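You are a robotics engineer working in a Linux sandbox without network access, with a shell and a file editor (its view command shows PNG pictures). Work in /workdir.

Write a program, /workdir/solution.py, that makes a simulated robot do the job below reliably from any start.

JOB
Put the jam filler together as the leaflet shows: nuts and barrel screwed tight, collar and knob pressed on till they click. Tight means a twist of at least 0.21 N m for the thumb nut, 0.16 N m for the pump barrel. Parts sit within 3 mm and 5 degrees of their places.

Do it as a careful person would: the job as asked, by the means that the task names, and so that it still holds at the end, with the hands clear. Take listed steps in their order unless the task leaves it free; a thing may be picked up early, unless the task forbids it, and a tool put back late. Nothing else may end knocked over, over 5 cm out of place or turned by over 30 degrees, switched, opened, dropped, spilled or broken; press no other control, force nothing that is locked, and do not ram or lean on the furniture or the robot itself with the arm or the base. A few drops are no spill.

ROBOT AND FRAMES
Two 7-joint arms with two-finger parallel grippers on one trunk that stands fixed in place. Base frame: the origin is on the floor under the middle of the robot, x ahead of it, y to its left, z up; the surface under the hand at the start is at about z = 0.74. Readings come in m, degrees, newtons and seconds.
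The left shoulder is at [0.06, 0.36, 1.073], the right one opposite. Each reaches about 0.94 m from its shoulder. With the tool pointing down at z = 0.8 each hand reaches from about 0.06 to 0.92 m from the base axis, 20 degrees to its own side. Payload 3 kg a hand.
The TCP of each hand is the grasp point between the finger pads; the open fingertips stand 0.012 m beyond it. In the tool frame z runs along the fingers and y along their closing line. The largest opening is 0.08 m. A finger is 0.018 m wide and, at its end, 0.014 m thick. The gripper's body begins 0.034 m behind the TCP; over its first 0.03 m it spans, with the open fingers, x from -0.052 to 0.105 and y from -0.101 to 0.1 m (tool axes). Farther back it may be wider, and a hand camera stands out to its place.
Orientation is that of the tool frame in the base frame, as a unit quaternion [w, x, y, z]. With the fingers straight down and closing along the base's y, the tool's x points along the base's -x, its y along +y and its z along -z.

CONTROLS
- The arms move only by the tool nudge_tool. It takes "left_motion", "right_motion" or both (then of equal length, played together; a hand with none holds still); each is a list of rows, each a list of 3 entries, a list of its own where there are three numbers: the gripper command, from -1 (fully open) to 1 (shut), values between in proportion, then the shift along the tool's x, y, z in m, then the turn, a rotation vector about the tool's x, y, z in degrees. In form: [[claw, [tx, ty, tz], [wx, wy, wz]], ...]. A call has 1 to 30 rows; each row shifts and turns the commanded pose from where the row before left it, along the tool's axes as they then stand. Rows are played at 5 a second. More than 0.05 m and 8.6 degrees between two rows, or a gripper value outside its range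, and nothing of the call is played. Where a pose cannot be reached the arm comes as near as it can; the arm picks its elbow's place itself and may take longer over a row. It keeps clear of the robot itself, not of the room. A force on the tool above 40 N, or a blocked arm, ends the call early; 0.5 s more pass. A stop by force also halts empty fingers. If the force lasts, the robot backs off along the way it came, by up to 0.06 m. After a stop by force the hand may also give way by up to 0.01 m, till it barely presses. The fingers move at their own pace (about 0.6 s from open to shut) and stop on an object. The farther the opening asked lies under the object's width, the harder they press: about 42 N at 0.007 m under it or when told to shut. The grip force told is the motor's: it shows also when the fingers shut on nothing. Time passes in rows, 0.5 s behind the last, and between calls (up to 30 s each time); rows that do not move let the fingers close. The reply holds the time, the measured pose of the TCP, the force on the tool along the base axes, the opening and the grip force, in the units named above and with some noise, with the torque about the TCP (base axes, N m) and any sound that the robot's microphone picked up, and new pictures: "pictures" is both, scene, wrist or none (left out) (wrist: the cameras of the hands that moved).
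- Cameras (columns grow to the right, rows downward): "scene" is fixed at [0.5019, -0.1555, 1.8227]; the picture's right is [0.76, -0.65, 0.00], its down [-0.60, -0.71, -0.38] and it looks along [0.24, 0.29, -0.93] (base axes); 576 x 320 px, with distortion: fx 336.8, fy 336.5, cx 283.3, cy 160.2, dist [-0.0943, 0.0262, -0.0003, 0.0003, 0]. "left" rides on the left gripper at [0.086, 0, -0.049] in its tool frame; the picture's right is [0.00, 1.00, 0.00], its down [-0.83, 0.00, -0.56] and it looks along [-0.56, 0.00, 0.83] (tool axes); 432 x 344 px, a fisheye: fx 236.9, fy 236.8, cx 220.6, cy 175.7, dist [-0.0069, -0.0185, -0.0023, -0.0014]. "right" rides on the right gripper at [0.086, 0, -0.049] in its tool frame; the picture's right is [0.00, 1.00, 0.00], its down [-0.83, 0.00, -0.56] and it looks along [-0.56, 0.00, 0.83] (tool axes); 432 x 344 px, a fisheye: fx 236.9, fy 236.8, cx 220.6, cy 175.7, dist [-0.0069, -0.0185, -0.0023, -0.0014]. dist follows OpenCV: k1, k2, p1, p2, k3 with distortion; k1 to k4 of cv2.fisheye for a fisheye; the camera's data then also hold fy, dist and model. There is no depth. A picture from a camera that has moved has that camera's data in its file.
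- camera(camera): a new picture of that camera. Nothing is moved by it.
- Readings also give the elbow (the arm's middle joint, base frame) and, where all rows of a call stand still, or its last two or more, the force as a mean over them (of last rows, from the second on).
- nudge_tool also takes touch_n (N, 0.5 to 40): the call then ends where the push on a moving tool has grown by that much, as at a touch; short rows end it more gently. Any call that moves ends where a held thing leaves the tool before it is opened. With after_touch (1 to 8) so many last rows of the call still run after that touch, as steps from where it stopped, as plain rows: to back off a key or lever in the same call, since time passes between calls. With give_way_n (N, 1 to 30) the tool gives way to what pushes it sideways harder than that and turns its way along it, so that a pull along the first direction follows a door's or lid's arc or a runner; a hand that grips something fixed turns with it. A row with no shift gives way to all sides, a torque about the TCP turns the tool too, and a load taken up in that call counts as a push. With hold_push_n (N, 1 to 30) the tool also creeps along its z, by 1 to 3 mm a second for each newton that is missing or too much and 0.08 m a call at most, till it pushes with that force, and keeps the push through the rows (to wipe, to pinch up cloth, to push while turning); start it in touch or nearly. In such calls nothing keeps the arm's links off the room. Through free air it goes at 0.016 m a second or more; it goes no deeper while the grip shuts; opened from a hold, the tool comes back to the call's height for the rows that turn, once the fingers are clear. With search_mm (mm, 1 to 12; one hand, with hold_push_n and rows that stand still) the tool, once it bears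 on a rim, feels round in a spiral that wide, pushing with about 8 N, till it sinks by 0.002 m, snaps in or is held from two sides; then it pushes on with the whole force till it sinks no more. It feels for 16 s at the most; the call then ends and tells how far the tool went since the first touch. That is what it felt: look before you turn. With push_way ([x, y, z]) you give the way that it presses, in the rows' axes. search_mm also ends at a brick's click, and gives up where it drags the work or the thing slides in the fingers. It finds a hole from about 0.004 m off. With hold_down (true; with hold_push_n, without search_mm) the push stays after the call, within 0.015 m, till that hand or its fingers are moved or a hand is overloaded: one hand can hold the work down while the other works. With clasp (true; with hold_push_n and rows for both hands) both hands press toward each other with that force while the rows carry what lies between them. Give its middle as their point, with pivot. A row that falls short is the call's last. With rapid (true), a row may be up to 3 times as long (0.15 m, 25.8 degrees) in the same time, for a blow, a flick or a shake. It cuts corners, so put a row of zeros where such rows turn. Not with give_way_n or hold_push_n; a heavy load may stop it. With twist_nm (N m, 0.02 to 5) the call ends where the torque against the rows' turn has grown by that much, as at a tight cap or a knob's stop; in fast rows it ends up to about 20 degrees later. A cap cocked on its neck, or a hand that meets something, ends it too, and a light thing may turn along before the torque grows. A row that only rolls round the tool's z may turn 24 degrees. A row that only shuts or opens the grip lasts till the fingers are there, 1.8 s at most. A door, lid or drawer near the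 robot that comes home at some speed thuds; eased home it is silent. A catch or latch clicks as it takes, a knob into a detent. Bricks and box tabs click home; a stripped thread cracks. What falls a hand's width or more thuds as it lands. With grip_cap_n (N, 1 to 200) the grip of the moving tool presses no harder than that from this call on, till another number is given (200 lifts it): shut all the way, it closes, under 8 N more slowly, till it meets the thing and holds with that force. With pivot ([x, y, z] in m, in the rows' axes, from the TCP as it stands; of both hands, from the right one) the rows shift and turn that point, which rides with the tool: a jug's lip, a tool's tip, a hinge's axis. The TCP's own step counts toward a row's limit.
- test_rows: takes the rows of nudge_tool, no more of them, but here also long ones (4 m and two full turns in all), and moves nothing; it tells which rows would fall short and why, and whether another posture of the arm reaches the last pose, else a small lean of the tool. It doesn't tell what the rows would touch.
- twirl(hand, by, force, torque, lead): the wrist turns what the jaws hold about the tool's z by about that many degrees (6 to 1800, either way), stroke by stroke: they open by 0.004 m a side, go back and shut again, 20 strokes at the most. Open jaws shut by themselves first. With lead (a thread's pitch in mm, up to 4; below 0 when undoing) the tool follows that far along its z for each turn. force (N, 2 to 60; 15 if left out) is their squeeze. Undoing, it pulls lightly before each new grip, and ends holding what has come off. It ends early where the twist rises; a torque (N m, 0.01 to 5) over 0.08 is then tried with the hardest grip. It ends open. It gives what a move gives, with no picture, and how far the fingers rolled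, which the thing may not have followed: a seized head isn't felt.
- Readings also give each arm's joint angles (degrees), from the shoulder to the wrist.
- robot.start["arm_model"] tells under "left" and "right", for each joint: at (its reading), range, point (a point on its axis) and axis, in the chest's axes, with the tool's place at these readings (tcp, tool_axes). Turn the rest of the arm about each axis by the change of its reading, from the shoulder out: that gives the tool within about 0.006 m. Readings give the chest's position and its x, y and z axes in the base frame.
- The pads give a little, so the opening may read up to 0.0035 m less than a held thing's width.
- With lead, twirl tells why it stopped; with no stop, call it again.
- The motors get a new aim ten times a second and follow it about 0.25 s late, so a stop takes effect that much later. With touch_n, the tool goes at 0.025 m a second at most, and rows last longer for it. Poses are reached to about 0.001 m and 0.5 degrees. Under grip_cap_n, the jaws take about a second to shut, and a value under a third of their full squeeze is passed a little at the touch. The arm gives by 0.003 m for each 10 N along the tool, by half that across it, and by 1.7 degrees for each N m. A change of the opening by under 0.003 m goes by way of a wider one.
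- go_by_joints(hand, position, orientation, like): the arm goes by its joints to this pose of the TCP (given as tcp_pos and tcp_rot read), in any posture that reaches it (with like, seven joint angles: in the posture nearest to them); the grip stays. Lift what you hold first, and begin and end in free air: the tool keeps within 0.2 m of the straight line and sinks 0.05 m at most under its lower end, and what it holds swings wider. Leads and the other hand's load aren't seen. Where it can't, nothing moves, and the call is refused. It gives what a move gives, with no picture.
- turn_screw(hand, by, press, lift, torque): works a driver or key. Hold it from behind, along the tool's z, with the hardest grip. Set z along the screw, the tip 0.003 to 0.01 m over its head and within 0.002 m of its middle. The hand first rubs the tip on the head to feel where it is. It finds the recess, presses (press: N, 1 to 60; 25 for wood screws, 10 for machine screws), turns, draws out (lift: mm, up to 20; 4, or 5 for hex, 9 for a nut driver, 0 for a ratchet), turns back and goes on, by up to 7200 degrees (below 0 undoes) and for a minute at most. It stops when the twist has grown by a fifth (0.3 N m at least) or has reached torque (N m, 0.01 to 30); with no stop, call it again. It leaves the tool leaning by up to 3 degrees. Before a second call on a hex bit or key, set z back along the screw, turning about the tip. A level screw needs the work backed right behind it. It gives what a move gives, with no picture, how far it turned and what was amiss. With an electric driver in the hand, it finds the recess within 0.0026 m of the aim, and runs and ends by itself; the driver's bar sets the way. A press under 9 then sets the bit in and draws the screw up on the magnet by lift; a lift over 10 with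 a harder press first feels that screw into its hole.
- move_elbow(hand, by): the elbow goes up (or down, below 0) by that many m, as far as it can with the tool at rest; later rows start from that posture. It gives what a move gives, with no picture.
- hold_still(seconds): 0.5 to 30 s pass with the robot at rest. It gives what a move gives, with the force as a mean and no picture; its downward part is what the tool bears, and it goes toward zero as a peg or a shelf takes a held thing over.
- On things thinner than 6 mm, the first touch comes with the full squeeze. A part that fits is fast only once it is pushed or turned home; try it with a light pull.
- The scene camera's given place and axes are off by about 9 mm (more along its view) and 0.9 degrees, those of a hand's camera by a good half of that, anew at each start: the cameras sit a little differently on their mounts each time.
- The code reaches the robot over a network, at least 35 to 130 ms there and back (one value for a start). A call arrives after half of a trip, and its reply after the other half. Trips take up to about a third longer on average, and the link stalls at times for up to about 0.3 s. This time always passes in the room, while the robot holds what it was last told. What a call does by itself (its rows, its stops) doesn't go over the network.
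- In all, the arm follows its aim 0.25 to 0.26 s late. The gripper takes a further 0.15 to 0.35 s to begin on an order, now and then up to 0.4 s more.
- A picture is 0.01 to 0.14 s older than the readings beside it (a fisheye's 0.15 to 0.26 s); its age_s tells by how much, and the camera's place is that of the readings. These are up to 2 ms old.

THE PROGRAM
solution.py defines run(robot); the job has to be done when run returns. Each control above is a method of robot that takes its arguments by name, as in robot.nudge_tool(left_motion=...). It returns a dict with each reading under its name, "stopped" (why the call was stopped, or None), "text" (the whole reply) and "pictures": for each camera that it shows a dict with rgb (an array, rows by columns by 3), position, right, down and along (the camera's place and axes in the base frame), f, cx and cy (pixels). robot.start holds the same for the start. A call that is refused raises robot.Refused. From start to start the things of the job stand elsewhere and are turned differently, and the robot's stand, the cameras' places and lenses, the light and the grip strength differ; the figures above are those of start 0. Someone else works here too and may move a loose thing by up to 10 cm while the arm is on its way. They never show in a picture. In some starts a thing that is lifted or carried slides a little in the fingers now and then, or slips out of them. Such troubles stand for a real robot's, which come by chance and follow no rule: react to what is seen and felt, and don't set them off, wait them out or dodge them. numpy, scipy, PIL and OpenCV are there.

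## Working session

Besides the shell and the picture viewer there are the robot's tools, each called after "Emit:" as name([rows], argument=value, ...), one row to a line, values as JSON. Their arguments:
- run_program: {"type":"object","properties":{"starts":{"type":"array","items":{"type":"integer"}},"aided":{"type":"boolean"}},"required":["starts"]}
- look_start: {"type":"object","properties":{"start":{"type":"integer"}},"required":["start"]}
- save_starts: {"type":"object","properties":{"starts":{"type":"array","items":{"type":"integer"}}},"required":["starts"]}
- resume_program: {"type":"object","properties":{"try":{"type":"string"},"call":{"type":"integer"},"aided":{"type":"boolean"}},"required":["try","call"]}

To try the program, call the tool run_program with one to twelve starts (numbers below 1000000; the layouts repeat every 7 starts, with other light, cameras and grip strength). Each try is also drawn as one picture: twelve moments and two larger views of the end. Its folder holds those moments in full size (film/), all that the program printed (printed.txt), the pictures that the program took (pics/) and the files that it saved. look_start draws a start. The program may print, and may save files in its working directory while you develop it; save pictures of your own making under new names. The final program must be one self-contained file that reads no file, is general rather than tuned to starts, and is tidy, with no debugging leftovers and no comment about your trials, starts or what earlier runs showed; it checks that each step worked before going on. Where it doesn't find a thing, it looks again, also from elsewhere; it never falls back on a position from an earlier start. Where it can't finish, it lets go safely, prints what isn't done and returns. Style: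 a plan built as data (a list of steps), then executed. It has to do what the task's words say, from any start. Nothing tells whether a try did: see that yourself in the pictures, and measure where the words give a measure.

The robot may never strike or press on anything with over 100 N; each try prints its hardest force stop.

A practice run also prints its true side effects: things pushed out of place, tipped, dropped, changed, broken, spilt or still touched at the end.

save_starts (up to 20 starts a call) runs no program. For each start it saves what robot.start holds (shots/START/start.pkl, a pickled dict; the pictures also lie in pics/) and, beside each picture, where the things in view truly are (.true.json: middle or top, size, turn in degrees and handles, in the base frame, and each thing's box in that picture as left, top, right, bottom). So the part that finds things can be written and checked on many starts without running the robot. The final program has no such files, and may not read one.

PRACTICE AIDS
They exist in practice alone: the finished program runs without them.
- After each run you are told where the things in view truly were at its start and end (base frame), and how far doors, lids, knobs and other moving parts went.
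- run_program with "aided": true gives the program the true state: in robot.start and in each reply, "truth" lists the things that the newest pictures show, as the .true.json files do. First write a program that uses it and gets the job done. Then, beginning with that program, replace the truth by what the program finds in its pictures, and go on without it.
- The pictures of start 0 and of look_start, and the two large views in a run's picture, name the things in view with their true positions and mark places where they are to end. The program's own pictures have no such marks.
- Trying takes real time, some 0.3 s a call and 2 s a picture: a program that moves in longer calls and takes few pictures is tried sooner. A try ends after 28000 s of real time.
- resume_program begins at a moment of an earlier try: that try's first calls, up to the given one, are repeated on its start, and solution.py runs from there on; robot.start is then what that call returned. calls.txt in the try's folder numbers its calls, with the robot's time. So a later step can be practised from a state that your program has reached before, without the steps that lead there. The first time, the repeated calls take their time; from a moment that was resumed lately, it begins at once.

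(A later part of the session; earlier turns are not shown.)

View /workdir/tmp/a.png

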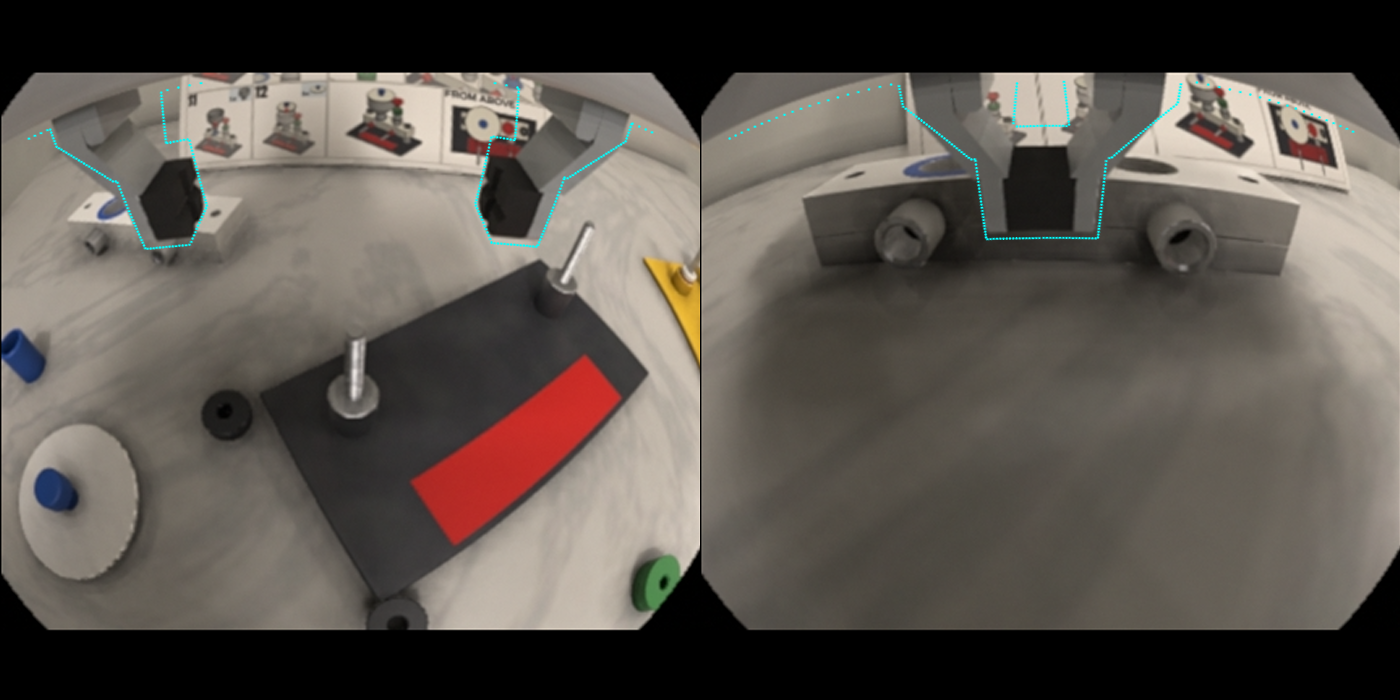

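```bash
cd /workdir && ls -la . src && cat src/a_geometry.py
```

```text
.:
total 108
drwxr-xr-x  8 agent agent 4096 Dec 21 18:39 .
drwxr-xr-x 22 root  root  4096 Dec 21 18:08 ..
-rw-r--r--  1 agent agent 3131 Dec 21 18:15 geo.py
-rw-r--r--  1 agent agent 3028 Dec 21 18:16 lib0.py
-rw-r--r--  1 agent agent 4066 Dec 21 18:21 lib1.py
-rw-r--r--  1 agent agent 1161 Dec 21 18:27 m1.py
-rw-r--r--  1 agent agent  936 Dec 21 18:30 m2.py
-rw-r--r--  1 agent agent 2667 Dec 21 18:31 m3.py
-rw-r--r--  1 agent agent 2675 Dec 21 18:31 m4.py
-rw-r--r--  1 agent agent 5396 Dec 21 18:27 meas.py
-rw-r--r--  1 agent agent  754 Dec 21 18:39 o1.py
-rw-r--r--  1 agent agent 1686 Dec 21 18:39 off.py
drwxr-xr-x  2 agent agent 4096 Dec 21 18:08 pics
drwxr-xr-x  9 agent agent 4096 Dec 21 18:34 runs
drwxr-xr-x 16 agent agent 4096 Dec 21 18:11 shots
-rw-r--r--  1 agent agent 5288 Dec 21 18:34 solution.py
drwxr-xr-x  2 agent agent 4096 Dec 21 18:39 src
drwxr-xr-x  3 agent agent 4096 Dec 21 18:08 start0
-rw-r--r--  1 agent agent  551 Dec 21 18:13 t1.py
-rw-r--r--  1 agent agent 1877 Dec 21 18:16 t2.py
-rw-r--r--  1 agent agent 1549 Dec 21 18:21 t3.py
-rw-r--r--  1 agent agent 1589 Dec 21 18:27 t4.py
-rw-r--r--  1 agent agent 1222 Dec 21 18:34 t5.py
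drwxr-xr-x  2 agent agent 4096 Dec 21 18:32 tmp

src:
total 36
drwxr-xr-x 2 agent agent  4096 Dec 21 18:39 .
drwxr-xr-x 8 agent agent  4096 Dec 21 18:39 ..
-rw-r--r-- 1 agent agent 11090 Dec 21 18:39 a_geometry.py
-rw-r--r-- 1 agent agent 13942 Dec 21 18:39 b_vision.py
"""Puts the jam filler together in the order of its leaflet.

Every thing is modelled as a few convex pieces. The same model serves to find a thing in
the hand cameras' pictures (by its outline) and to keep the hands clear of it. The job
is the list PLAN at the end of this file; run() works through it and checks each step.
Shapes are written in millimetres, everything else is in metres, degrees and newtons.
"""
from dataclasses import dataclass
from itertools import product

import cv2
import numpy as np
from scipy.spatial import ConvexHull
from scipy.spatial.transform import Rotation

MM = 0.001
TABLE = 0.74
UP = np.array([0.0, 0.0, 1.0])
FINGERS_DOWN = np.diag([-1.0, 1.0, -1.0])


class Setback(Exception):
    """Something did not go as planned; the step may be tried again."""


# ---------------------------------------------------------------- poses (4 x 4 matrices)

def turn(vector):
    """The rotation matrix of a rotation vector in degrees."""
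    return Rotation.from_rotvec(vector, degrees=True).as_matrix()


def turn_of(matrix):
    return Rotation.from_matrix(matrix[:3, :3]).as_rotvec(degrees=True)


def frame(place=(0, 0, 0), axes=np.eye(3)):
    pose = np.eye(4)
    pose[:3, :3], pose[:3, 3] = axes, place
    return pose


def inverse(pose):
    return frame(-pose[:3, :3].T @ pose[:3, 3], pose[:3, :3].T)


def apply(pose, points):
    return np.asarray(points) @ pose[:3, :3].T + pose[:3, 3]


def shifted(pose, by):
    return frame(pose[:3, 3] + by, pose[:3, :3])


def spun(pose, angle, about=None, axis=UP):
    """The pose turned about an axis through a point (its own origin if none is given)."""
    about = pose[:3, 3] if about is None else about
    rotation = turn(np.asarray(axis) * angle)
    return frame(about + rotation @ (pose[:3, 3] - about), rotation @ pose[:3, :3])


def length(vector):
    return float(np.linalg.norm(vector))


def unit(vector):
    return vector / np.maximum(np.linalg.norm(vector, axis=-1, keepdims=True), 1e-12)


def bearing(vector):
    return float(np.degrees(np.arctan2(vector[1], vector[0])))


def heading(angle):
    return np.array([np.cos(np.radians(angle)), np.sin(np.radians(angle)), 0.0])


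def wrap(angle, middle=0.0):
    return middle + (angle - middle + 180) % 360 - 180


def swing(start, end):
    """The shortest rotation vector that takes one direction to another."""
    axis = np.cross(start, end)
    return unit(axis) * np.degrees(np.arctan2(length(axis), np.dot(start, end)))


def tool_axes(yaw, tilt=0.0):
    """Fingers down and camera looking towards yaw, then fingers raised that way by tilt."""
    return turn(UP * yaw) @ turn([0, -tilt, 0]) @ FINGERS_DOWN


# ---------------------------------------------------------------- shapes

class Piece:
    """A convex solid, or a flat mark on one. Its tone says how its outline shows."""

    def __init__(self, tone, points, solid=True):
        self.tone = tone
        self.points = np.asarray(points, float) * MM
        self.middle = self.points.mean(0)
        self.radius = float(np.linalg.norm(self.points - self.middle, axis=1).max())
        self.hull = ConvexHull(self.points) if solid else None
        self.planes = np.unique(self.hull.equations.round(6), axis=0) if solid else None

    def skin(self, spacing):
        """Points spread over the solid's surface."""
        patches = []
        for a, b, c in self.points[self.hull.simplices]:
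            n = int(max(length(b - a), length(c - a), length(c - b)) / spacing) + 1
            i, j = np.nonzero(np.add.outer(np.arange(n + 1), np.arange(n + 1)) <= n)
            patches.append(a + np.outer(i / n, b - a) + np.outer(j / n, c - a))
        return np.vstack(patches)

    def gap(self, points):
        """A lower bound of each point's distance from the solid, negative inside it."""
        return (points @ self.planes[:, :3].T + self.planes[:, 3]).max(1)

    def crossing(self, eye, points):
        """Where the lines from the eye (0) to the points (1) enter and leave the solid."""
        slope = (points - eye) @ self.planes[:, :3].T
        height = self.planes[:, :3] @ eye + self.planes[:, 3]
        share = -height / np.where(np.abs(slope) < 1e-12, 1e-12, slope)
        return np.where(slope < 0, share, 0).max(1), np.where(slope >= 0, share, 99).min(1)


def rings(profile, at=(0, 0), forward=False):
    """Circles (radius, height) round an upright axis, or round one that points along -y."""
    angle = np.linspace(0, 2 * np.pi, 36, endpoint=False)
    x, y, z = np.hstack([[r * np.cos(angle), r * np.sin(angle), np.full(36, h)] for r, h in profile])
    return np.c_[x + at[0], -z, y + at[1]] if forward else np.c_[x + at[0], y + at[1], z]


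def lathe(tone, *profile, **where):
    return Piece(tone, rings(profile, **where))


def disc(tone, radius, height, **where):
    return Piece(tone, rings([(radius, height + 0.05)], **where), solid=False)


def box(tone, xs, ys, zs):
    return Piece(tone, list(product(xs, ys, zs)), solid=len(zs) > 1)


class Shape:
    """Pieces in one frame: the origin is in the middle of the foot, z points up."""

    def __init__(self, *pieces):
        self.pieces = pieces
        self.solids = [piece for piece in pieces if piece.hull is not None]
        self.corners = np.vstack([piece.points for piece in self.solids])
        self.middle = (self.corners.min(0) + self.corners.max(0)) / 2
        self.radius = float(np.linalg.norm(self.corners - self.middle, axis=1).max())
        self.height = float(self.corners[:, 2].max())
        self._skin = None

    @property
    def skin(self):
        if self._skin is None:
            points = np.vstack([self.corners] + [piece.skin(3 * MM) for piece in self.solids])
            self._skin = points[np.unique(np.round(points / (4 * MM)), axis=0, return_index=True)[1]]
        return self._skin


SIDES = (-1, 1)
SHAPES = {
    "base": Shape(
        box("dark", (-119.5, 119.5), (-64.5, 64.5), (2.6, 11.7)),
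        box("red", (-75.3, 75.3), (-60.2, -19.8), (11.9,)),
        *[lathe(None, (12, 12), (12, 39.2), at=(82 * s, 25)) for s in SIDES],
        *[lathe("steel", (4, 39.2), (4, 88), (3, 89), at=(82 * s, 25)) for s in SIDES]),
    "block": Shape(
        box(None, (-95, 95), (-24, 24), (0, 31.7)),
        box("light", (-95.2, 95.2), (-24.1, 24.1), (31.75,)),
        disc("blue", 20.9, 31.8, at=(-36, 0)),
        disc("unblue", 14.6, 31.8, at=(-36, 0)),
        disc("dim", 14.2, 31.8, at=(36, 0)),
        *[disc("dim", 4.5, 31.8, at=(82 * s, 0)) for s in SIDES],
        *[lathe("steel", (9.8, 24), (9.8, 42), at=(45 * s, 15.8), forward=True) for s in SIDES]),
    "board": Shape(
        box("yellow", (-125, 125), (-95, 95), (1, 6)),
        lathe(None, (13.7, 6), (13.7, 20), at=(-90, 55)),
        lathe(None, (9, 6), (9, 12), at=(75, -57)),
        *[box(None, (u - 11, u + 11), (v - 3, v + 3), (6, 23))
          for u in (-85, -15) for v in (-70, -12)]),
    "nut": Shape(
        lathe("dark", (13.5, 5), (14, 5.8), (14, 13.8), (13.2, 14.7)),
        lathe("dark", (8, 0), (8, 5)),
        disc("dark", 4.2, 14.7)),
    "nozzle": Shape(
        lathe("steel", (5.8, 0), (5.8, 17.5)),
        lathe("red", (8.4, 17.3), (9.2, 18.3), (9.2, 37), (8.4, 38)),
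        lathe("steel", (3.5, 38), (3.5, 82), (2.4, 92))),
    "barrel": Shape(
        lathe("steel", (13.9, 0), (13.9, 26.5)),
        lathe("steel", (17, 26), (17.8, 27.5), (17.8, 43), (17, 44)),
        lathe("steel", (13.9, 44), (13.9, 75)),
        disc("dim", 11.1, 75)),
    "piston": Shape(
        lathe("steel", (9.8, 0), (9.8, 24)),
        lathe("steel", (3.95, 24), (3.95, 111), (3.2, 112))),
    "collar": Shape(
        lathe("green", (18.4, 0), (18.4, 15.9)),
        disc("dim", 5.2, 15.9)),
    "knob": Shape(
        lathe("red", (8.3, 0), (8.3, 15.4)),
        lathe("red", (16.5, 15.4), (18.5, 17.4), (18.5, 27.3), (15.5, 29.3), (8, 30.8))),
    "cage": Shape(
        lathe("blue", (13.7, 0), (13.7, 36.3)),
        disc("dim", 11, 36.3)),
    "ball": Shape(
        lathe("steel", *[(9 * np.sin(a), 9 - 9 * np.cos(a)) for a in np.linspace(0.15, 3, 13)])),
    "hopper": Shape(
        lathe("steel", (17.7, 0), (17.7, 22)),
        lathe("steel", (17.7, 22), (48, 58.5), (48, 100.2)),
        disc("steel", 44.8, 100.2)),
    "lid": Shape(
        lathe(None, (44, 0), (44, 8)),
        lathe(None, (49.9, 8), (49.9, 10.4)),
        disc("light", 49.9, 10.4),
        lathe("blue", (7.5, 10.5), (7.5, 22.5)),
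        lathe("blue", (11.5, 22.5), (11.5, 32.8), (9, 33.6))),
}

HAND_BODY = (
    Piece(None, [(x * w, y * 101, z) for x in SIDES for y in SIDES for w, z in ((21, -34), (32, -100))]),
    box(None, (-52, -20), (-20, 20), (-88, -44)),
    lathe(None, (46, -100), (46, -250)))
HAND_CAMERA = (
    box(None, (72, 105), (-15, 15), (-68, -36)),
    Piece(None, [(x, y * 6, z + dz) for x, z in ((20, -86), (80, -58)) for y in SIDES for dz in (-6, 6)]))


def hand_shapes(opening):
    """The hand in the tool frame: what its own camera sees of it, and all of it."""
    half = opening / MM / 2
    fingers = []
    for side in SIDES:
        fingers.append(box(None, (-9, 9), (side * half, side * (half + 14)), (-11, 12)))
        fingers.append(Piece(None, [(x * w, side * (half + y), z) for x in SIDES for w, y, z in (
            (9, 7, -11), (9, 15, -11), (10.5, 4, -36), (10.5, 27, -36), (10.5, 27, -26))]))
    return Shape(*fingers, HAND_BODY[0]), Shape(*fingers, *HAND_BODY, *HAND_CAMERA)


class Thing:
    """A thing and where it is believed to be: in the room, or relative to what carries it."""

    def __init__(self, name, kind):
        self.name, self.kind, self.shape = name, kind, SHAPES[kind]
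        self.carrier = None
        self.offset = None
        self.fitted = False

    @property
    def known(self):
        return self.offset is not None

    @property
    def pose(self):
        return self.offset if self.carrier is None else self.carrier.pose @ self.offset

    @pose.setter
    def pose(self, pose):
        self.offset = pose if self.carrier is None else inverse(self.carrier.pose) @ pose

    @property
    def place(self):
        return self.pose[:3, 3]

    @property
    def middle(self):
        return apply(self.pose, self.shape.middle)

    def attach(self, carrier):
        pose = self.pose
        self.carrier = carrier
        self.pose = pose

    def rides_on(self, other):
        return self.carrier is other or (isinstance(self.carrier, Thing) and self.carrier.rides_on(other))


def clearance(shape, pose, cloud, limit=0.03):
    """How near a shape at this pose comes to a cloud of points, up to a limit."""
    near = cloud[np.abs(cloud - apply(pose, shape.middle)).max(1) < shape.radius + limit]
    local = apply(inverse(pose), near)
    least = limit
    for piece in shape.solids:
        inside = np.all((local > piece.points.min(0) - limit) & (local < piece.points.max(0) + limit), axis=1)
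        if inside.any():
            least = min(least, float(piece.gap(local[inside]).min()))
    return least


def lowest(shape, pose):
    return float(apply(pose, shape.corners)[:, 2].min())
```

```bash
cd /workdir && cat src/b_vision.py && cat off.py && cat lib1.py
```

```text
# ---------------------------------------------------------------- pictures

def balance(first, second):
    return (first - second) / (first + second + 0.15)


def brightness(rgb):
    return np.log(rgb.mean(-1) + 0.05)


TONES = {
    "red": lambda rgb: balance(rgb[..., 0], rgb[..., 1]) / 0.35,
    "green": lambda rgb: balance(rgb[..., 1], rgb[..., 0]) / 0.2,
    "blue": lambda rgb: balance(rgb[..., 2], rgb[..., 0]) / 0.25,
    "unblue": lambda rgb: balance(rgb[..., 0], rgb[..., 2]) / 0.25,
    "yellow": lambda rgb: balance(rgb[..., 1], rgb[..., 2]) / 0.3,
    "dark": lambda rgb: -brightness(rgb) / 0.45,
    "dim": lambda rgb: -brightness(rgb) / 0.25,
    "light": lambda rgb: brightness(rgb) / 0.15,
}


def contrast(tone, inside, outside):
    """How well two colours fit the inside and the outside of an outline, from -1 to 1."""
    if tone == "steel":
        change = np.linalg.norm(np.log(inside + 0.05) - np.log(outside + 0.05), axis=-1) / 0.35
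    else:
        change = TONES[tone](inside) - TONES[tone](outside)
    return np.clip(change, -1, 1)


class Picture:
    """A fisheye picture of a hand camera, with its colours scaled so that the counter is white."""

    def __init__(self, data, arm, hands):
        self.arm, self.hands = arm, hands
        self.told = frame(data["position"], Rotation.from_matrix(
            np.array([data["right"], data["down"], data["along"]], float).T).as_matrix())
        self.focal = np.array([data["f"], data["fy"]], float)
        self.centre = np.array([data["cx"], data["cy"]], float)
        self.dist = np.asarray(data["dist"], float)
        rgb = np.asarray(data["rgb"], np.float32)
        self.size = np.array(rgb.shape[1::-1])
        sample = rgb[::4, ::4].reshape(-1, 3) + 1
        sample = sample[sample.min(1) > 0.62 * sample.max(1)]
        white = np.median(sample[sample.sum(1) >= np.median(sample.sum(1))], axis=0)
        self.rgb = cv2.GaussianBlur(rgb / white.astype(np.float32), (0, 0), 0.6)

    @property
    def eye(self):
        return self.told @ self.arm.mount

    def stretch(self, angle):
        square = angle * angle
        k = self.dist
        return 1 + square * (k[0] + square * (k[1] + square * (k[2] + square * k[3])))

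    def project(self, points):
        local = apply(inverse(self.eye), points)
        aside = np.hypot(local[..., 0], local[..., 1]) + 1e-12
        angle = np.minimum(np.arctan2(aside, local[..., 2]), 1.4)
        return local[..., :2] * (angle * self.stretch(angle) / aside)[..., None] * self.focal + self.centre

    def rays(self, pixels):
        flat = (np.asarray(pixels, float) - self.centre) / self.focal
        bent = np.linalg.norm(flat, axis=-1, keepdims=True) + 1e-12
        angle = bent
        for _ in range(6):
            angle = np.minimum(bent / self.stretch(angle), 1.4)
        return np.concatenate([flat / bent * np.sin(angle), np.cos(angle)], -1) @ self.eye[:3, :3].T

    def on_level(self, pixels, height):
        """Where the pixels' rays meet a level plane."""
        rays, origin = self.rays(pixels), self.eye[:3, 3]
        return origin + rays * ((height - origin[2]) / np.minimum(rays[..., 2:], -1e-3))

    def shows(self, pixels, margin=5):
        inside = np.all((pixels > margin) & (pixels < self.size - 1 - margin), axis=-1)
        return inside & (np.linalg.norm((pixels - self.centre) / self.focal, axis=-1) < 0.98)

    def colours(self, pixels, smooth=cv2.INTER_LINEAR):
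        pixels = pixels.astype(np.float32)
        return np.maximum(cv2.remap(self.rgb, pixels[..., 0], pixels[..., 1], smooth,
                                    borderMode=cv2.BORDER_REPLICATE), 0)

    def pixel_size(self, point):
        return length(point - self.eye[:3, 3]) / self.focal[0]

    def blobs(self, tone):
        """The pixels of each patch of this tone."""
        if tone == "dark":
            level = brightness(self.rgb)
            around = cv2.morphologyEx(level, cv2.MORPH_CLOSE, np.ones((71, 71), np.uint8))
            mask = (level < around - 0.65) & (self.rgb.min(-1) > 0.5 * self.rgb.max(-1) - 0.03)
        else:
            mask = TONES[tone](self.rgb) > 0.7
            if tone in ("green", "blue"):
                mask &= self.rgb.argmax(-1) == (1 if tone == "green" else 2)
            if tone == "yellow":
                mask &= self.rgb[..., 0] > 0.9 * self.rgb[..., 1]
        count, labels, stats, _ = cv2.connectedComponentsWithStats(mask.astype(np.uint8))
        return [np.argwhere(labels == k)[:, ::-1] for k in range(1, count) if stats[k, cv2.CC_STAT_AREA] >= 25]


# ---------------------------------------------------------------- outlines

def rim_of(piece, pose, picture, spacing):
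    """Points along a piece's outline as the picture sees it, and the way along it at each."""
    points = apply(pose, piece.points)
    eye = picture.eye
    sight = points - eye[:3, 3]
    ahead = unit(sight.mean(0))
    depth = sight @ ahead
    if depth.min() < 0.005:
        return np.zeros((0, 3)), np.zeros((0, 3))
    right = unit(np.cross(eye[:3, 1], ahead))
    flat = np.c_[sight @ right, sight @ np.cross(ahead, right)] / depth[:, None] * picture.focal
    loop = cv2.convexHull(flat.astype(np.float32), returnPoints=False).ravel()
    loop = np.append(loop, loop[0])
    run = np.r_[0, np.cumsum(np.linalg.norm(np.diff(flat[loop], axis=0), axis=1))]
    marks = np.linspace(0, run[-1], int(np.clip(run[-1] / spacing, 8, 500 / spacing)), endpoint=False)
    marks += marks[1] / 2
    leg = np.clip(np.searchsorted(run, marks) - 1, 0, len(loop) - 2)
    start, way = points[loop[leg]], points[loop[leg + 1]] - points[loop[leg]]
    share = (marks - run[leg]) / np.maximum(run[leg + 1] - run[leg], 1e-9)
    return start + way * share[:, None], unit(way)


def outline(shape, pose, picture, others=(), spacing=2.5):
    """The visible outline of a shape: for each piece its tone, points, pixels and outward normals."""
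    origin = picture.eye[:3, 3]
    centre = apply(pose, shape.middle) - origin
    screens = [(piece, pose, True) for piece in shape.solids]
    for other, where in list(others) + picture.hands:
        for piece in other.solids:
            to_piece = apply(where, piece.middle) - origin
            along = np.clip(to_piece @ unit(centre), 0, length(centre))
            if length(to_piece - along * unit(centre)) < piece.radius + shape.radius:
                screens.append((piece, where, False))
    parts = []
    for piece in shape.pieces:
        if piece.tone is None:
            continue
        points, ways = rim_of(piece, pose, picture, spacing)
        pixels = picture.project(points)
        along = unit(picture.project(points + ways * 1e-4) - pixels)
        normals = np.c_[along[:, 1], -along[:, 0]]
        seen = picture.shows(pixels)
        if not seen.any():
            continue
        distance = np.linalg.norm(points - origin, axis=1)
        probes = [origin + picture.rays(pixels + normals * out) * distance[:, None] for out in (-1, 2.5)]
        for screen, where, own in screens:
            if screen is piece:
                continue
            back = inverse(where)
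            merges = own and piece.hull is not None and screen.tone == piece.tone
            for probe in probes:
                enter, leave = screen.crossing(apply(back, origin), apply(back, probe))
                seen &= ~((enter < leave) & (merges | (enter < 1 - (4 if own else 2) * MM / distance)))
        if seen.any():
            parts.append((piece.tone, points[seen], pixels[seen], normals[seen]))
    return parts


def match_edges(parts, picture, reach):
    """Looks across an outline for the picture's edges: points, normals, misfit in pixels, trust."""
    steps = np.arange(-reach - 2, reach + 2.01, 0.5)
    found = []
    for tone, points, pixels, normals in parts:
        profile = picture.colours(pixels[:, None] + steps[None, :, None] * normals[:, None], cv2.INTER_CUBIC)
        slope = np.linalg.norm(profile[:, 2:] - profile[:, :-2], axis=-1)
        before, here, after = slope[:, 2:-4], slope[:, 3:-3], slope[:, 4:-2]
        trust = contrast(tone, profile[:, :-8], profile[:, 8:]) * ((here >= before) & (here >= after))
        trust *= np.minimum(1, here / (0.4 * here.max(1, keepdims=True) + 1e-6))
        best = (trust * (1 - 0.35 * np.abs(steps[4:-4]) / reach)).argmax(1)
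        pick = np.arange(len(best)), best
        bend = np.minimum(before[pick] - 2 * here[pick] + after[pick], -1e-6)
        misfit = steps[4:-4][best] + np.clip(0.25 * (before[pick] - after[pick]) / bend, -0.5, 0.5)
        found.append((points, normals, misfit, np.maximum(trust[pick], 0)))
    if not found:
        return np.zeros((0, 3)), np.zeros((0, 2)), np.zeros(0), np.zeros(0)
    return tuple(np.concatenate(column) for column in zip(*found))


def sensitivity(picture, points, normals, about):
    """How far the points move along their normals, in pixels, per mm and degree in a frame."""
    pixels = picture.project(points)
    slope = np.stack([((picture.project(points + 1e-5 * axis) - pixels) * normals).sum(1) / 1e-5
                      for axis in np.eye(3)], axis=1)
    torque = np.cross(points - about[:3, 3], slope)
    return np.hstack([slope @ about[:3, :3] * MM, np.radians(torque @ about[:3, :3])])


def robust_step(slopes, misfit, trust, freedom, so_far, reach):
    """The change that best explains the misfit; freedom is how far each unknown may stray."""
    free = freedom > 0
    slopes, prior = slopes[:, free], (1.0 / freedom[free]) ** 2
    step = np.zeros(free.sum())
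    for scale in np.geomspace(reach, max(0.45, reach / 6), 8):
        weight = trust / (1 + ((misfit - slopes @ step) / scale) ** 2)
        normal = slopes.T @ (slopes * weight[:, None]) + np.diag(prior)
        step = np.linalg.solve(normal, slopes.T @ (weight * misfit) - prior * so_far[free])
    change = np.zeros(len(freedom))
    change[free] = step
    return change


def nudge(change):
    return frame(change[:3] * MM, turn(change[3:]))


def agreement(misfit, trust):
    """The share of an outline that lies on edges of the right kind."""
    if len(misfit) < 12:
        return 0.0
    return float(np.mean(np.minimum(1, 2 * trust) * (np.abs(misfit) < 1.3)))


def fit(shape, pose, pictures, freedom, about=None, others=(), reaches=(5, 3, 2)):
    """Moves a shape onto the pictures' edges, within its freedom (mm, degrees) in a frame."""
    about = frame(pose[:3, 3]) if about is None else about
    freedom, so_far, start = np.array(freedom, float), np.zeros(6), pose
    for reach in reaches:
        slopes, misfits, trusts = [], [], []
        for picture in pictures:
            points, normals, misfit, trust = match_edges(outline(shape, pose, picture, others), picture, reach)
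            slopes.append(sensitivity(picture, points, normals, about @ frame(so_far[:3] * MM)))
            misfits.append(misfit)
            trusts.append(trust)
        slopes, misfit, trust = np.vstack(slopes), np.concatenate(misfits), np.concatenate(trusts)
        change = robust_step(slopes, misfit, trust, freedom, so_far, reach)
        so_far += change
        pose = about @ nudge(so_far) @ inverse(about) @ start
    return pose, agreement(misfit - slopes @ change, trust)


def likeness(shape, pose, picture, shifts, others=(), spacing=6.0):
    """For each shift of a shape, how strongly the picture shows its outline there."""
    total, count = np.zeros(len(shifts)), 0
    for tone, points, _, normals in outline(shape, pose, picture, others, spacing):
        pixels = picture.project(points[None] + shifts[:, None])
        across = contrast(tone, picture.colours(pixels - 2 * normals), picture.colours(pixels + 2 * normals))
        total += (across * picture.shows(pixels)).sum(1)
        count += len(points)
    return total / max(count, 10)


def slide(shape, pose, picture, span, others=(), ways=np.eye(3)[:2]):
    """The best place for a shape within a span along two ways, and its likeness there."""
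    step = 2 * picture.pixel_size(apply(pose, shape.middle))
    marks = np.arange(-np.ceil(span / step), np.ceil(span / step) + 1) * step
    shifts = np.array(list(product(marks, marks))) @ ways
    scores = likeness(shape, pose, picture, shifts, others)
    best = int((scores - 0.03 * np.linalg.norm(shifts, axis=1) / span).argmax())
    return shifted(pose, shifts[best]), float(scores[best])


def calibrate(arm, thing, pictures, others):
    """Finds how a hand's camera really sits, from several views of one thing at rest."""
    freedom = np.array([8, 8, 8, 1, 1, 1, 30, 30, 0, 0, 0, 10], float)
    so_far = np.r_[arm.mount[:3, 3] / MM, turn_of(arm.mount), np.zeros(6)]
    for round_, reach in enumerate((3, 8, 5, 3, 2, 2)):
        slopes, misfits, trusts = [], [], []
        for picture in pictures:
            pose = thing.pose
            if round_ == 0:
                pose, _ = slide(thing.shape, pose, picture, 0.03, others)
                pose, _ = fit(thing.shape, pose, [picture], (20, 20, 20, 0, 0, 5), None, others, (8, 5, 3))
            points, normals, misfit, trust = match_edges(outline(thing.shape, pose, picture, others), picture, reach)
            believed = apply(thing.pose @ inverse(pose), points)
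            misfits.append(misfit + ((picture.project(points) - picture.project(believed)) * normals).sum(1))
            slopes.append(np.hstack([-sensitivity(picture, believed, normals, picture.eye),
                                     sensitivity(picture, believed, normals, frame(thing.place))]))
            trusts.append(trust)
        slopes, misfit, trust = np.vstack(slopes), np.concatenate(misfits), np.concatenate(trusts)
        change = robust_step(slopes, misfit, trust, freedom, so_far, 20 if round_ == 0 else reach)
        so_far += change
        arm.mount = nudge(so_far[:6])
        thing.pose = shifted(spun(thing.pose, change[11]), change[6:9] * MM)
    return agreement(misfit - slopes @ change, trust)
"""offline helpers: load program parts and old pictures"""
import glob, pickle, json, sys, time
import numpy as np, cv2
np.set_printoptions(suppress=True,precision=4,linewidth=200)
for f in ['a_geometry','b_vision','c_motion','d_search','e_job']:
    try: src=open(f'/workdir/src/{f}.py').read()
    except FileNotFoundError: continue
    exec(compile('\n'.join('' if l.rstrip().endswith('#DEV') else l for l in src.split('\n')),f,'exec'))
from geo import save, grid, pk
class FakeArm:
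    def __init__(s,mount=None): s.mount=np.eye(4) if mount is None else mount
def qpose(r,h):
    q=r[h+'_tcp_rot']; return frame(r[h+'_tcp_pos'],Rotation.from_quat([q[1],q[2],q[3],q[0]]).as_matrix())
def oldpic(run,n,arm,h='left'):
    d=pk(glob.glob(f'/workdir/runs/{run}_*/{n}.pkl')[0]); r=d['last']
    p=Picture(d['pic'],arm,[(hand_shapes(r[h+'_grip_width'])[0],qpose(r,h))]); p.raw=d['pic']['rgb']; return p
def overlay(pic,items,size=480,pad=15,others=(),whole=False):
    U=[]
    for shape,pose in items:
        for t,X,px,n in outline(shape,pose,pic,others,2): U.append(px)
    U=np.vstack(U) if U else np.array([[0,0],[432,344.]]); lo,hi=U.min(0),U.max(0)
    if whole: lo,hi=np.array([15,0]),np.array([417,344])
    m=(lo+hi)/2; half=(hi-lo).max()/2+pad; k=size/2/half
    M=np.array([[-k,0,size/2+k*m[0]],[0,-k,size/2+k*m[1]]]); im=cv2.warpAffine(pic.raw,M,(size,size),flags=cv2.INTER_CUBIC)
    for q in U@M[:,:2].T+M[:,2]: cv2.circle(im,tuple((q*16).astype(int)),10,(0,255,255),-1,cv2.LINE_AA,4)
    return im
def flat(x,y,yaw,z=0.74): return frame([x,y,z],turn(UP*yaw))
def show(p): return f"{(p[:3,3]*1e3).round(2)} yaw {bearing(p[:3,0]):.2f} lean {swing(UP,p[:3,2])[:2].round(2)}"
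import numpy as np, cv2, json, pickle, time
from scipy.spatial.transform import Rotation as Rot
np.set_printoptions(suppress=True,precision=4,linewidth=200)
DOWN=np.diag([-1.,1.,-1.])
def Rz(a): return Rot.from_euler('z',a,degrees=True).as_matrix()
def Ry(a): return Rot.from_euler('y',a,degrees=True).as_matrix()
def Rx(a): return Rot.from_euler('x',a,degrees=True).as_matrix()
def quatR(q): return Rot.from_quat([q[1],q[2],q[3],q[0]]).as_matrix()
CAM=np.array([0.086,0,-0.049]); ALONG=np.array([-0.5621,0,0.8271])
SH={'left':np.array([0.06,0.36,1.073]),'right':np.array([0.06,-0.36,1.073])}
def stretch(h,p,R):
    z=R[:,2]; v=np.array(p)-0.207*z-SH[h]; a=v@z
    return float(np.hypot(np.linalg.norm(v-a*z)-0.088,a))
def ori(yaw,tilt=0,head=None):
    head=yaw if head is None else head
    return Rz(head)@Ry(-tilt)@Rz(-head)@Rz(yaw)@DOWN
def split(R,near):
    z=R[:,2]; ax=np.cross([0,0,-1.],z); s=np.linalg.norm(ax)
    lean=ax/max(s,1e-9)*np.degrees(np.arctan2(s,-z[2]))
    M=Rot.from_rotvec(lean,degrees=True).as_matrix().T@R@DOWN
    yaw=np.degrees(np.arctan2(M[1,0],M[0,0]))
    return near+(yaw-near+180)%360-180,lean
def join(yaw,lean): return Rot.from_rotvec(lean,degrees=True).as_matrix()@Rz(yaw)@DOWN
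def truth(reply):
    T={}
    for t in reply['truth']:
        n=t['name']
        if n in T: n+='2'
        T[n]=t
    return T
def uv(yaw):
    a=np.radians(yaw); return np.array([np.cos(a),np.sin(a),0]),np.array([-np.sin(a),np.cos(a),0])
class Arm:
    def __init__(s,robot,h):
        s.r=robot; s.h=h; s.last=robot.start; s.claw=-1. if s.last[h+'_grip_width']>0.078 else 1.
        s.p,s.R=s.pose(); s.yaw=split(s.R,-45)[0]
    def pose(s): return np.array(s.last[s.h+'_tcp_pos'],float),quatR(s.last[s.h+'_tcp_rot'])
    def sync(s): s.p,s.R=s.pose(); s.yaw=split(s.R,s.yaw)[0]
    def rep(s,tag=''):
        q,S=s.pose(); h=s.h; L=s.last
        extra=[l for l in L['text'].split('\n') if not l.startswith(('time','left_','right_','chest','left j','right j'))]
        print(f"{L['time']:6.1f} {tag} {h[0]} p",q,'e',((q-s.p)*1e3).round(1),Rot.from_matrix(S@s.R.T).as_rotvec(degrees=True).round(2),'F',L[h+'_force'],'M',L[h+'_moment'],'w',L[h+'_grip_width'],L[h+'_grasp_force'],L['stopped'] or '',*extra)
    def play(s,rows,tag='',**k):
        for i in range(0,len(rows),30):
            s.last=s.r.nudge_tool(**{s.h+'_motion':rows[i:i+30]},**k)
            if s.last['stopped']: break
        s.rep(tag)
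        if s.last['stopped'] or 'hold_push_n' in k or 'give_way_n' in k: s.sync()
        return s.last
    def move(s,p=None,yaw=None,tilt=None,head=None,step=0.04,ang=7.,tag='',still=0,**k):
        p=s.p if p is None else np.array(p,float)
        y0,l0=split(s.R,s.yaw)
        y1=y0 if yaw is None else yaw
        l1=l0 if tilt is None else split(ori(y1,tilt,head),y1)[1]
        n=max(1,int(np.ceil(max(np.linalg.norm(p-s.p)/step,(abs(y1-y0)+np.linalg.norm(l1-l0))/ang))))
        rows=[]; R=s.R
        for i in range(1,n+1):
            t=i/n; S=join(y0+(y1-y0)*t,l0+(l1-l0)*t)
            rows.append([s.claw,(R.T@(p-s.p)/n).tolist(),Rot.from_matrix(R.T@S).as_rotvec(degrees=True).tolist()]); R=S
        rows+=[[s.claw,[0,0,0],[0,0,0]]]*still
        if stretch(s.h,p,R)>0.718: print('FAR',stretch(s.h,p,R))
        s.p,s.R,s.yaw=p,R,y1
        return s.play(rows,tag or 'move',**k)
    def by(s,d,**k): return s.move(s.p+np.array(d),**k)
    def grip(s,width,**k):
        s.claw=float(np.clip(1-width/0.04,-1,1))
        return s.play([[s.claw,[0,0,0],[0,0,0]]],'grip',**k)
    def still(s,t=0.5):
        s.last=s.r.hold_still(seconds=t); s.rep('still'); return s.last
    def snap(s,name,cam=None):
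        cam=cam or s.h
        r=s.r.camera(camera=cam); p=r['pictures'][cam]
        pickle.dump({'pic':p,'truth':r.get('truth'),'last':{k:v for k,v in s.last.items() if k not in('pictures','truth')}},open(name+'.pkl','wb'))
        return r
    def view(s,name,c,dist,yaw,tilt,head=None):
        R=ori(yaw,tilt,head); cam=np.array(c)-dist*(R@ALONG)
        s.move(cam-R@CAM,yaw,tilt,head,still=2); return s.snap(name)
```

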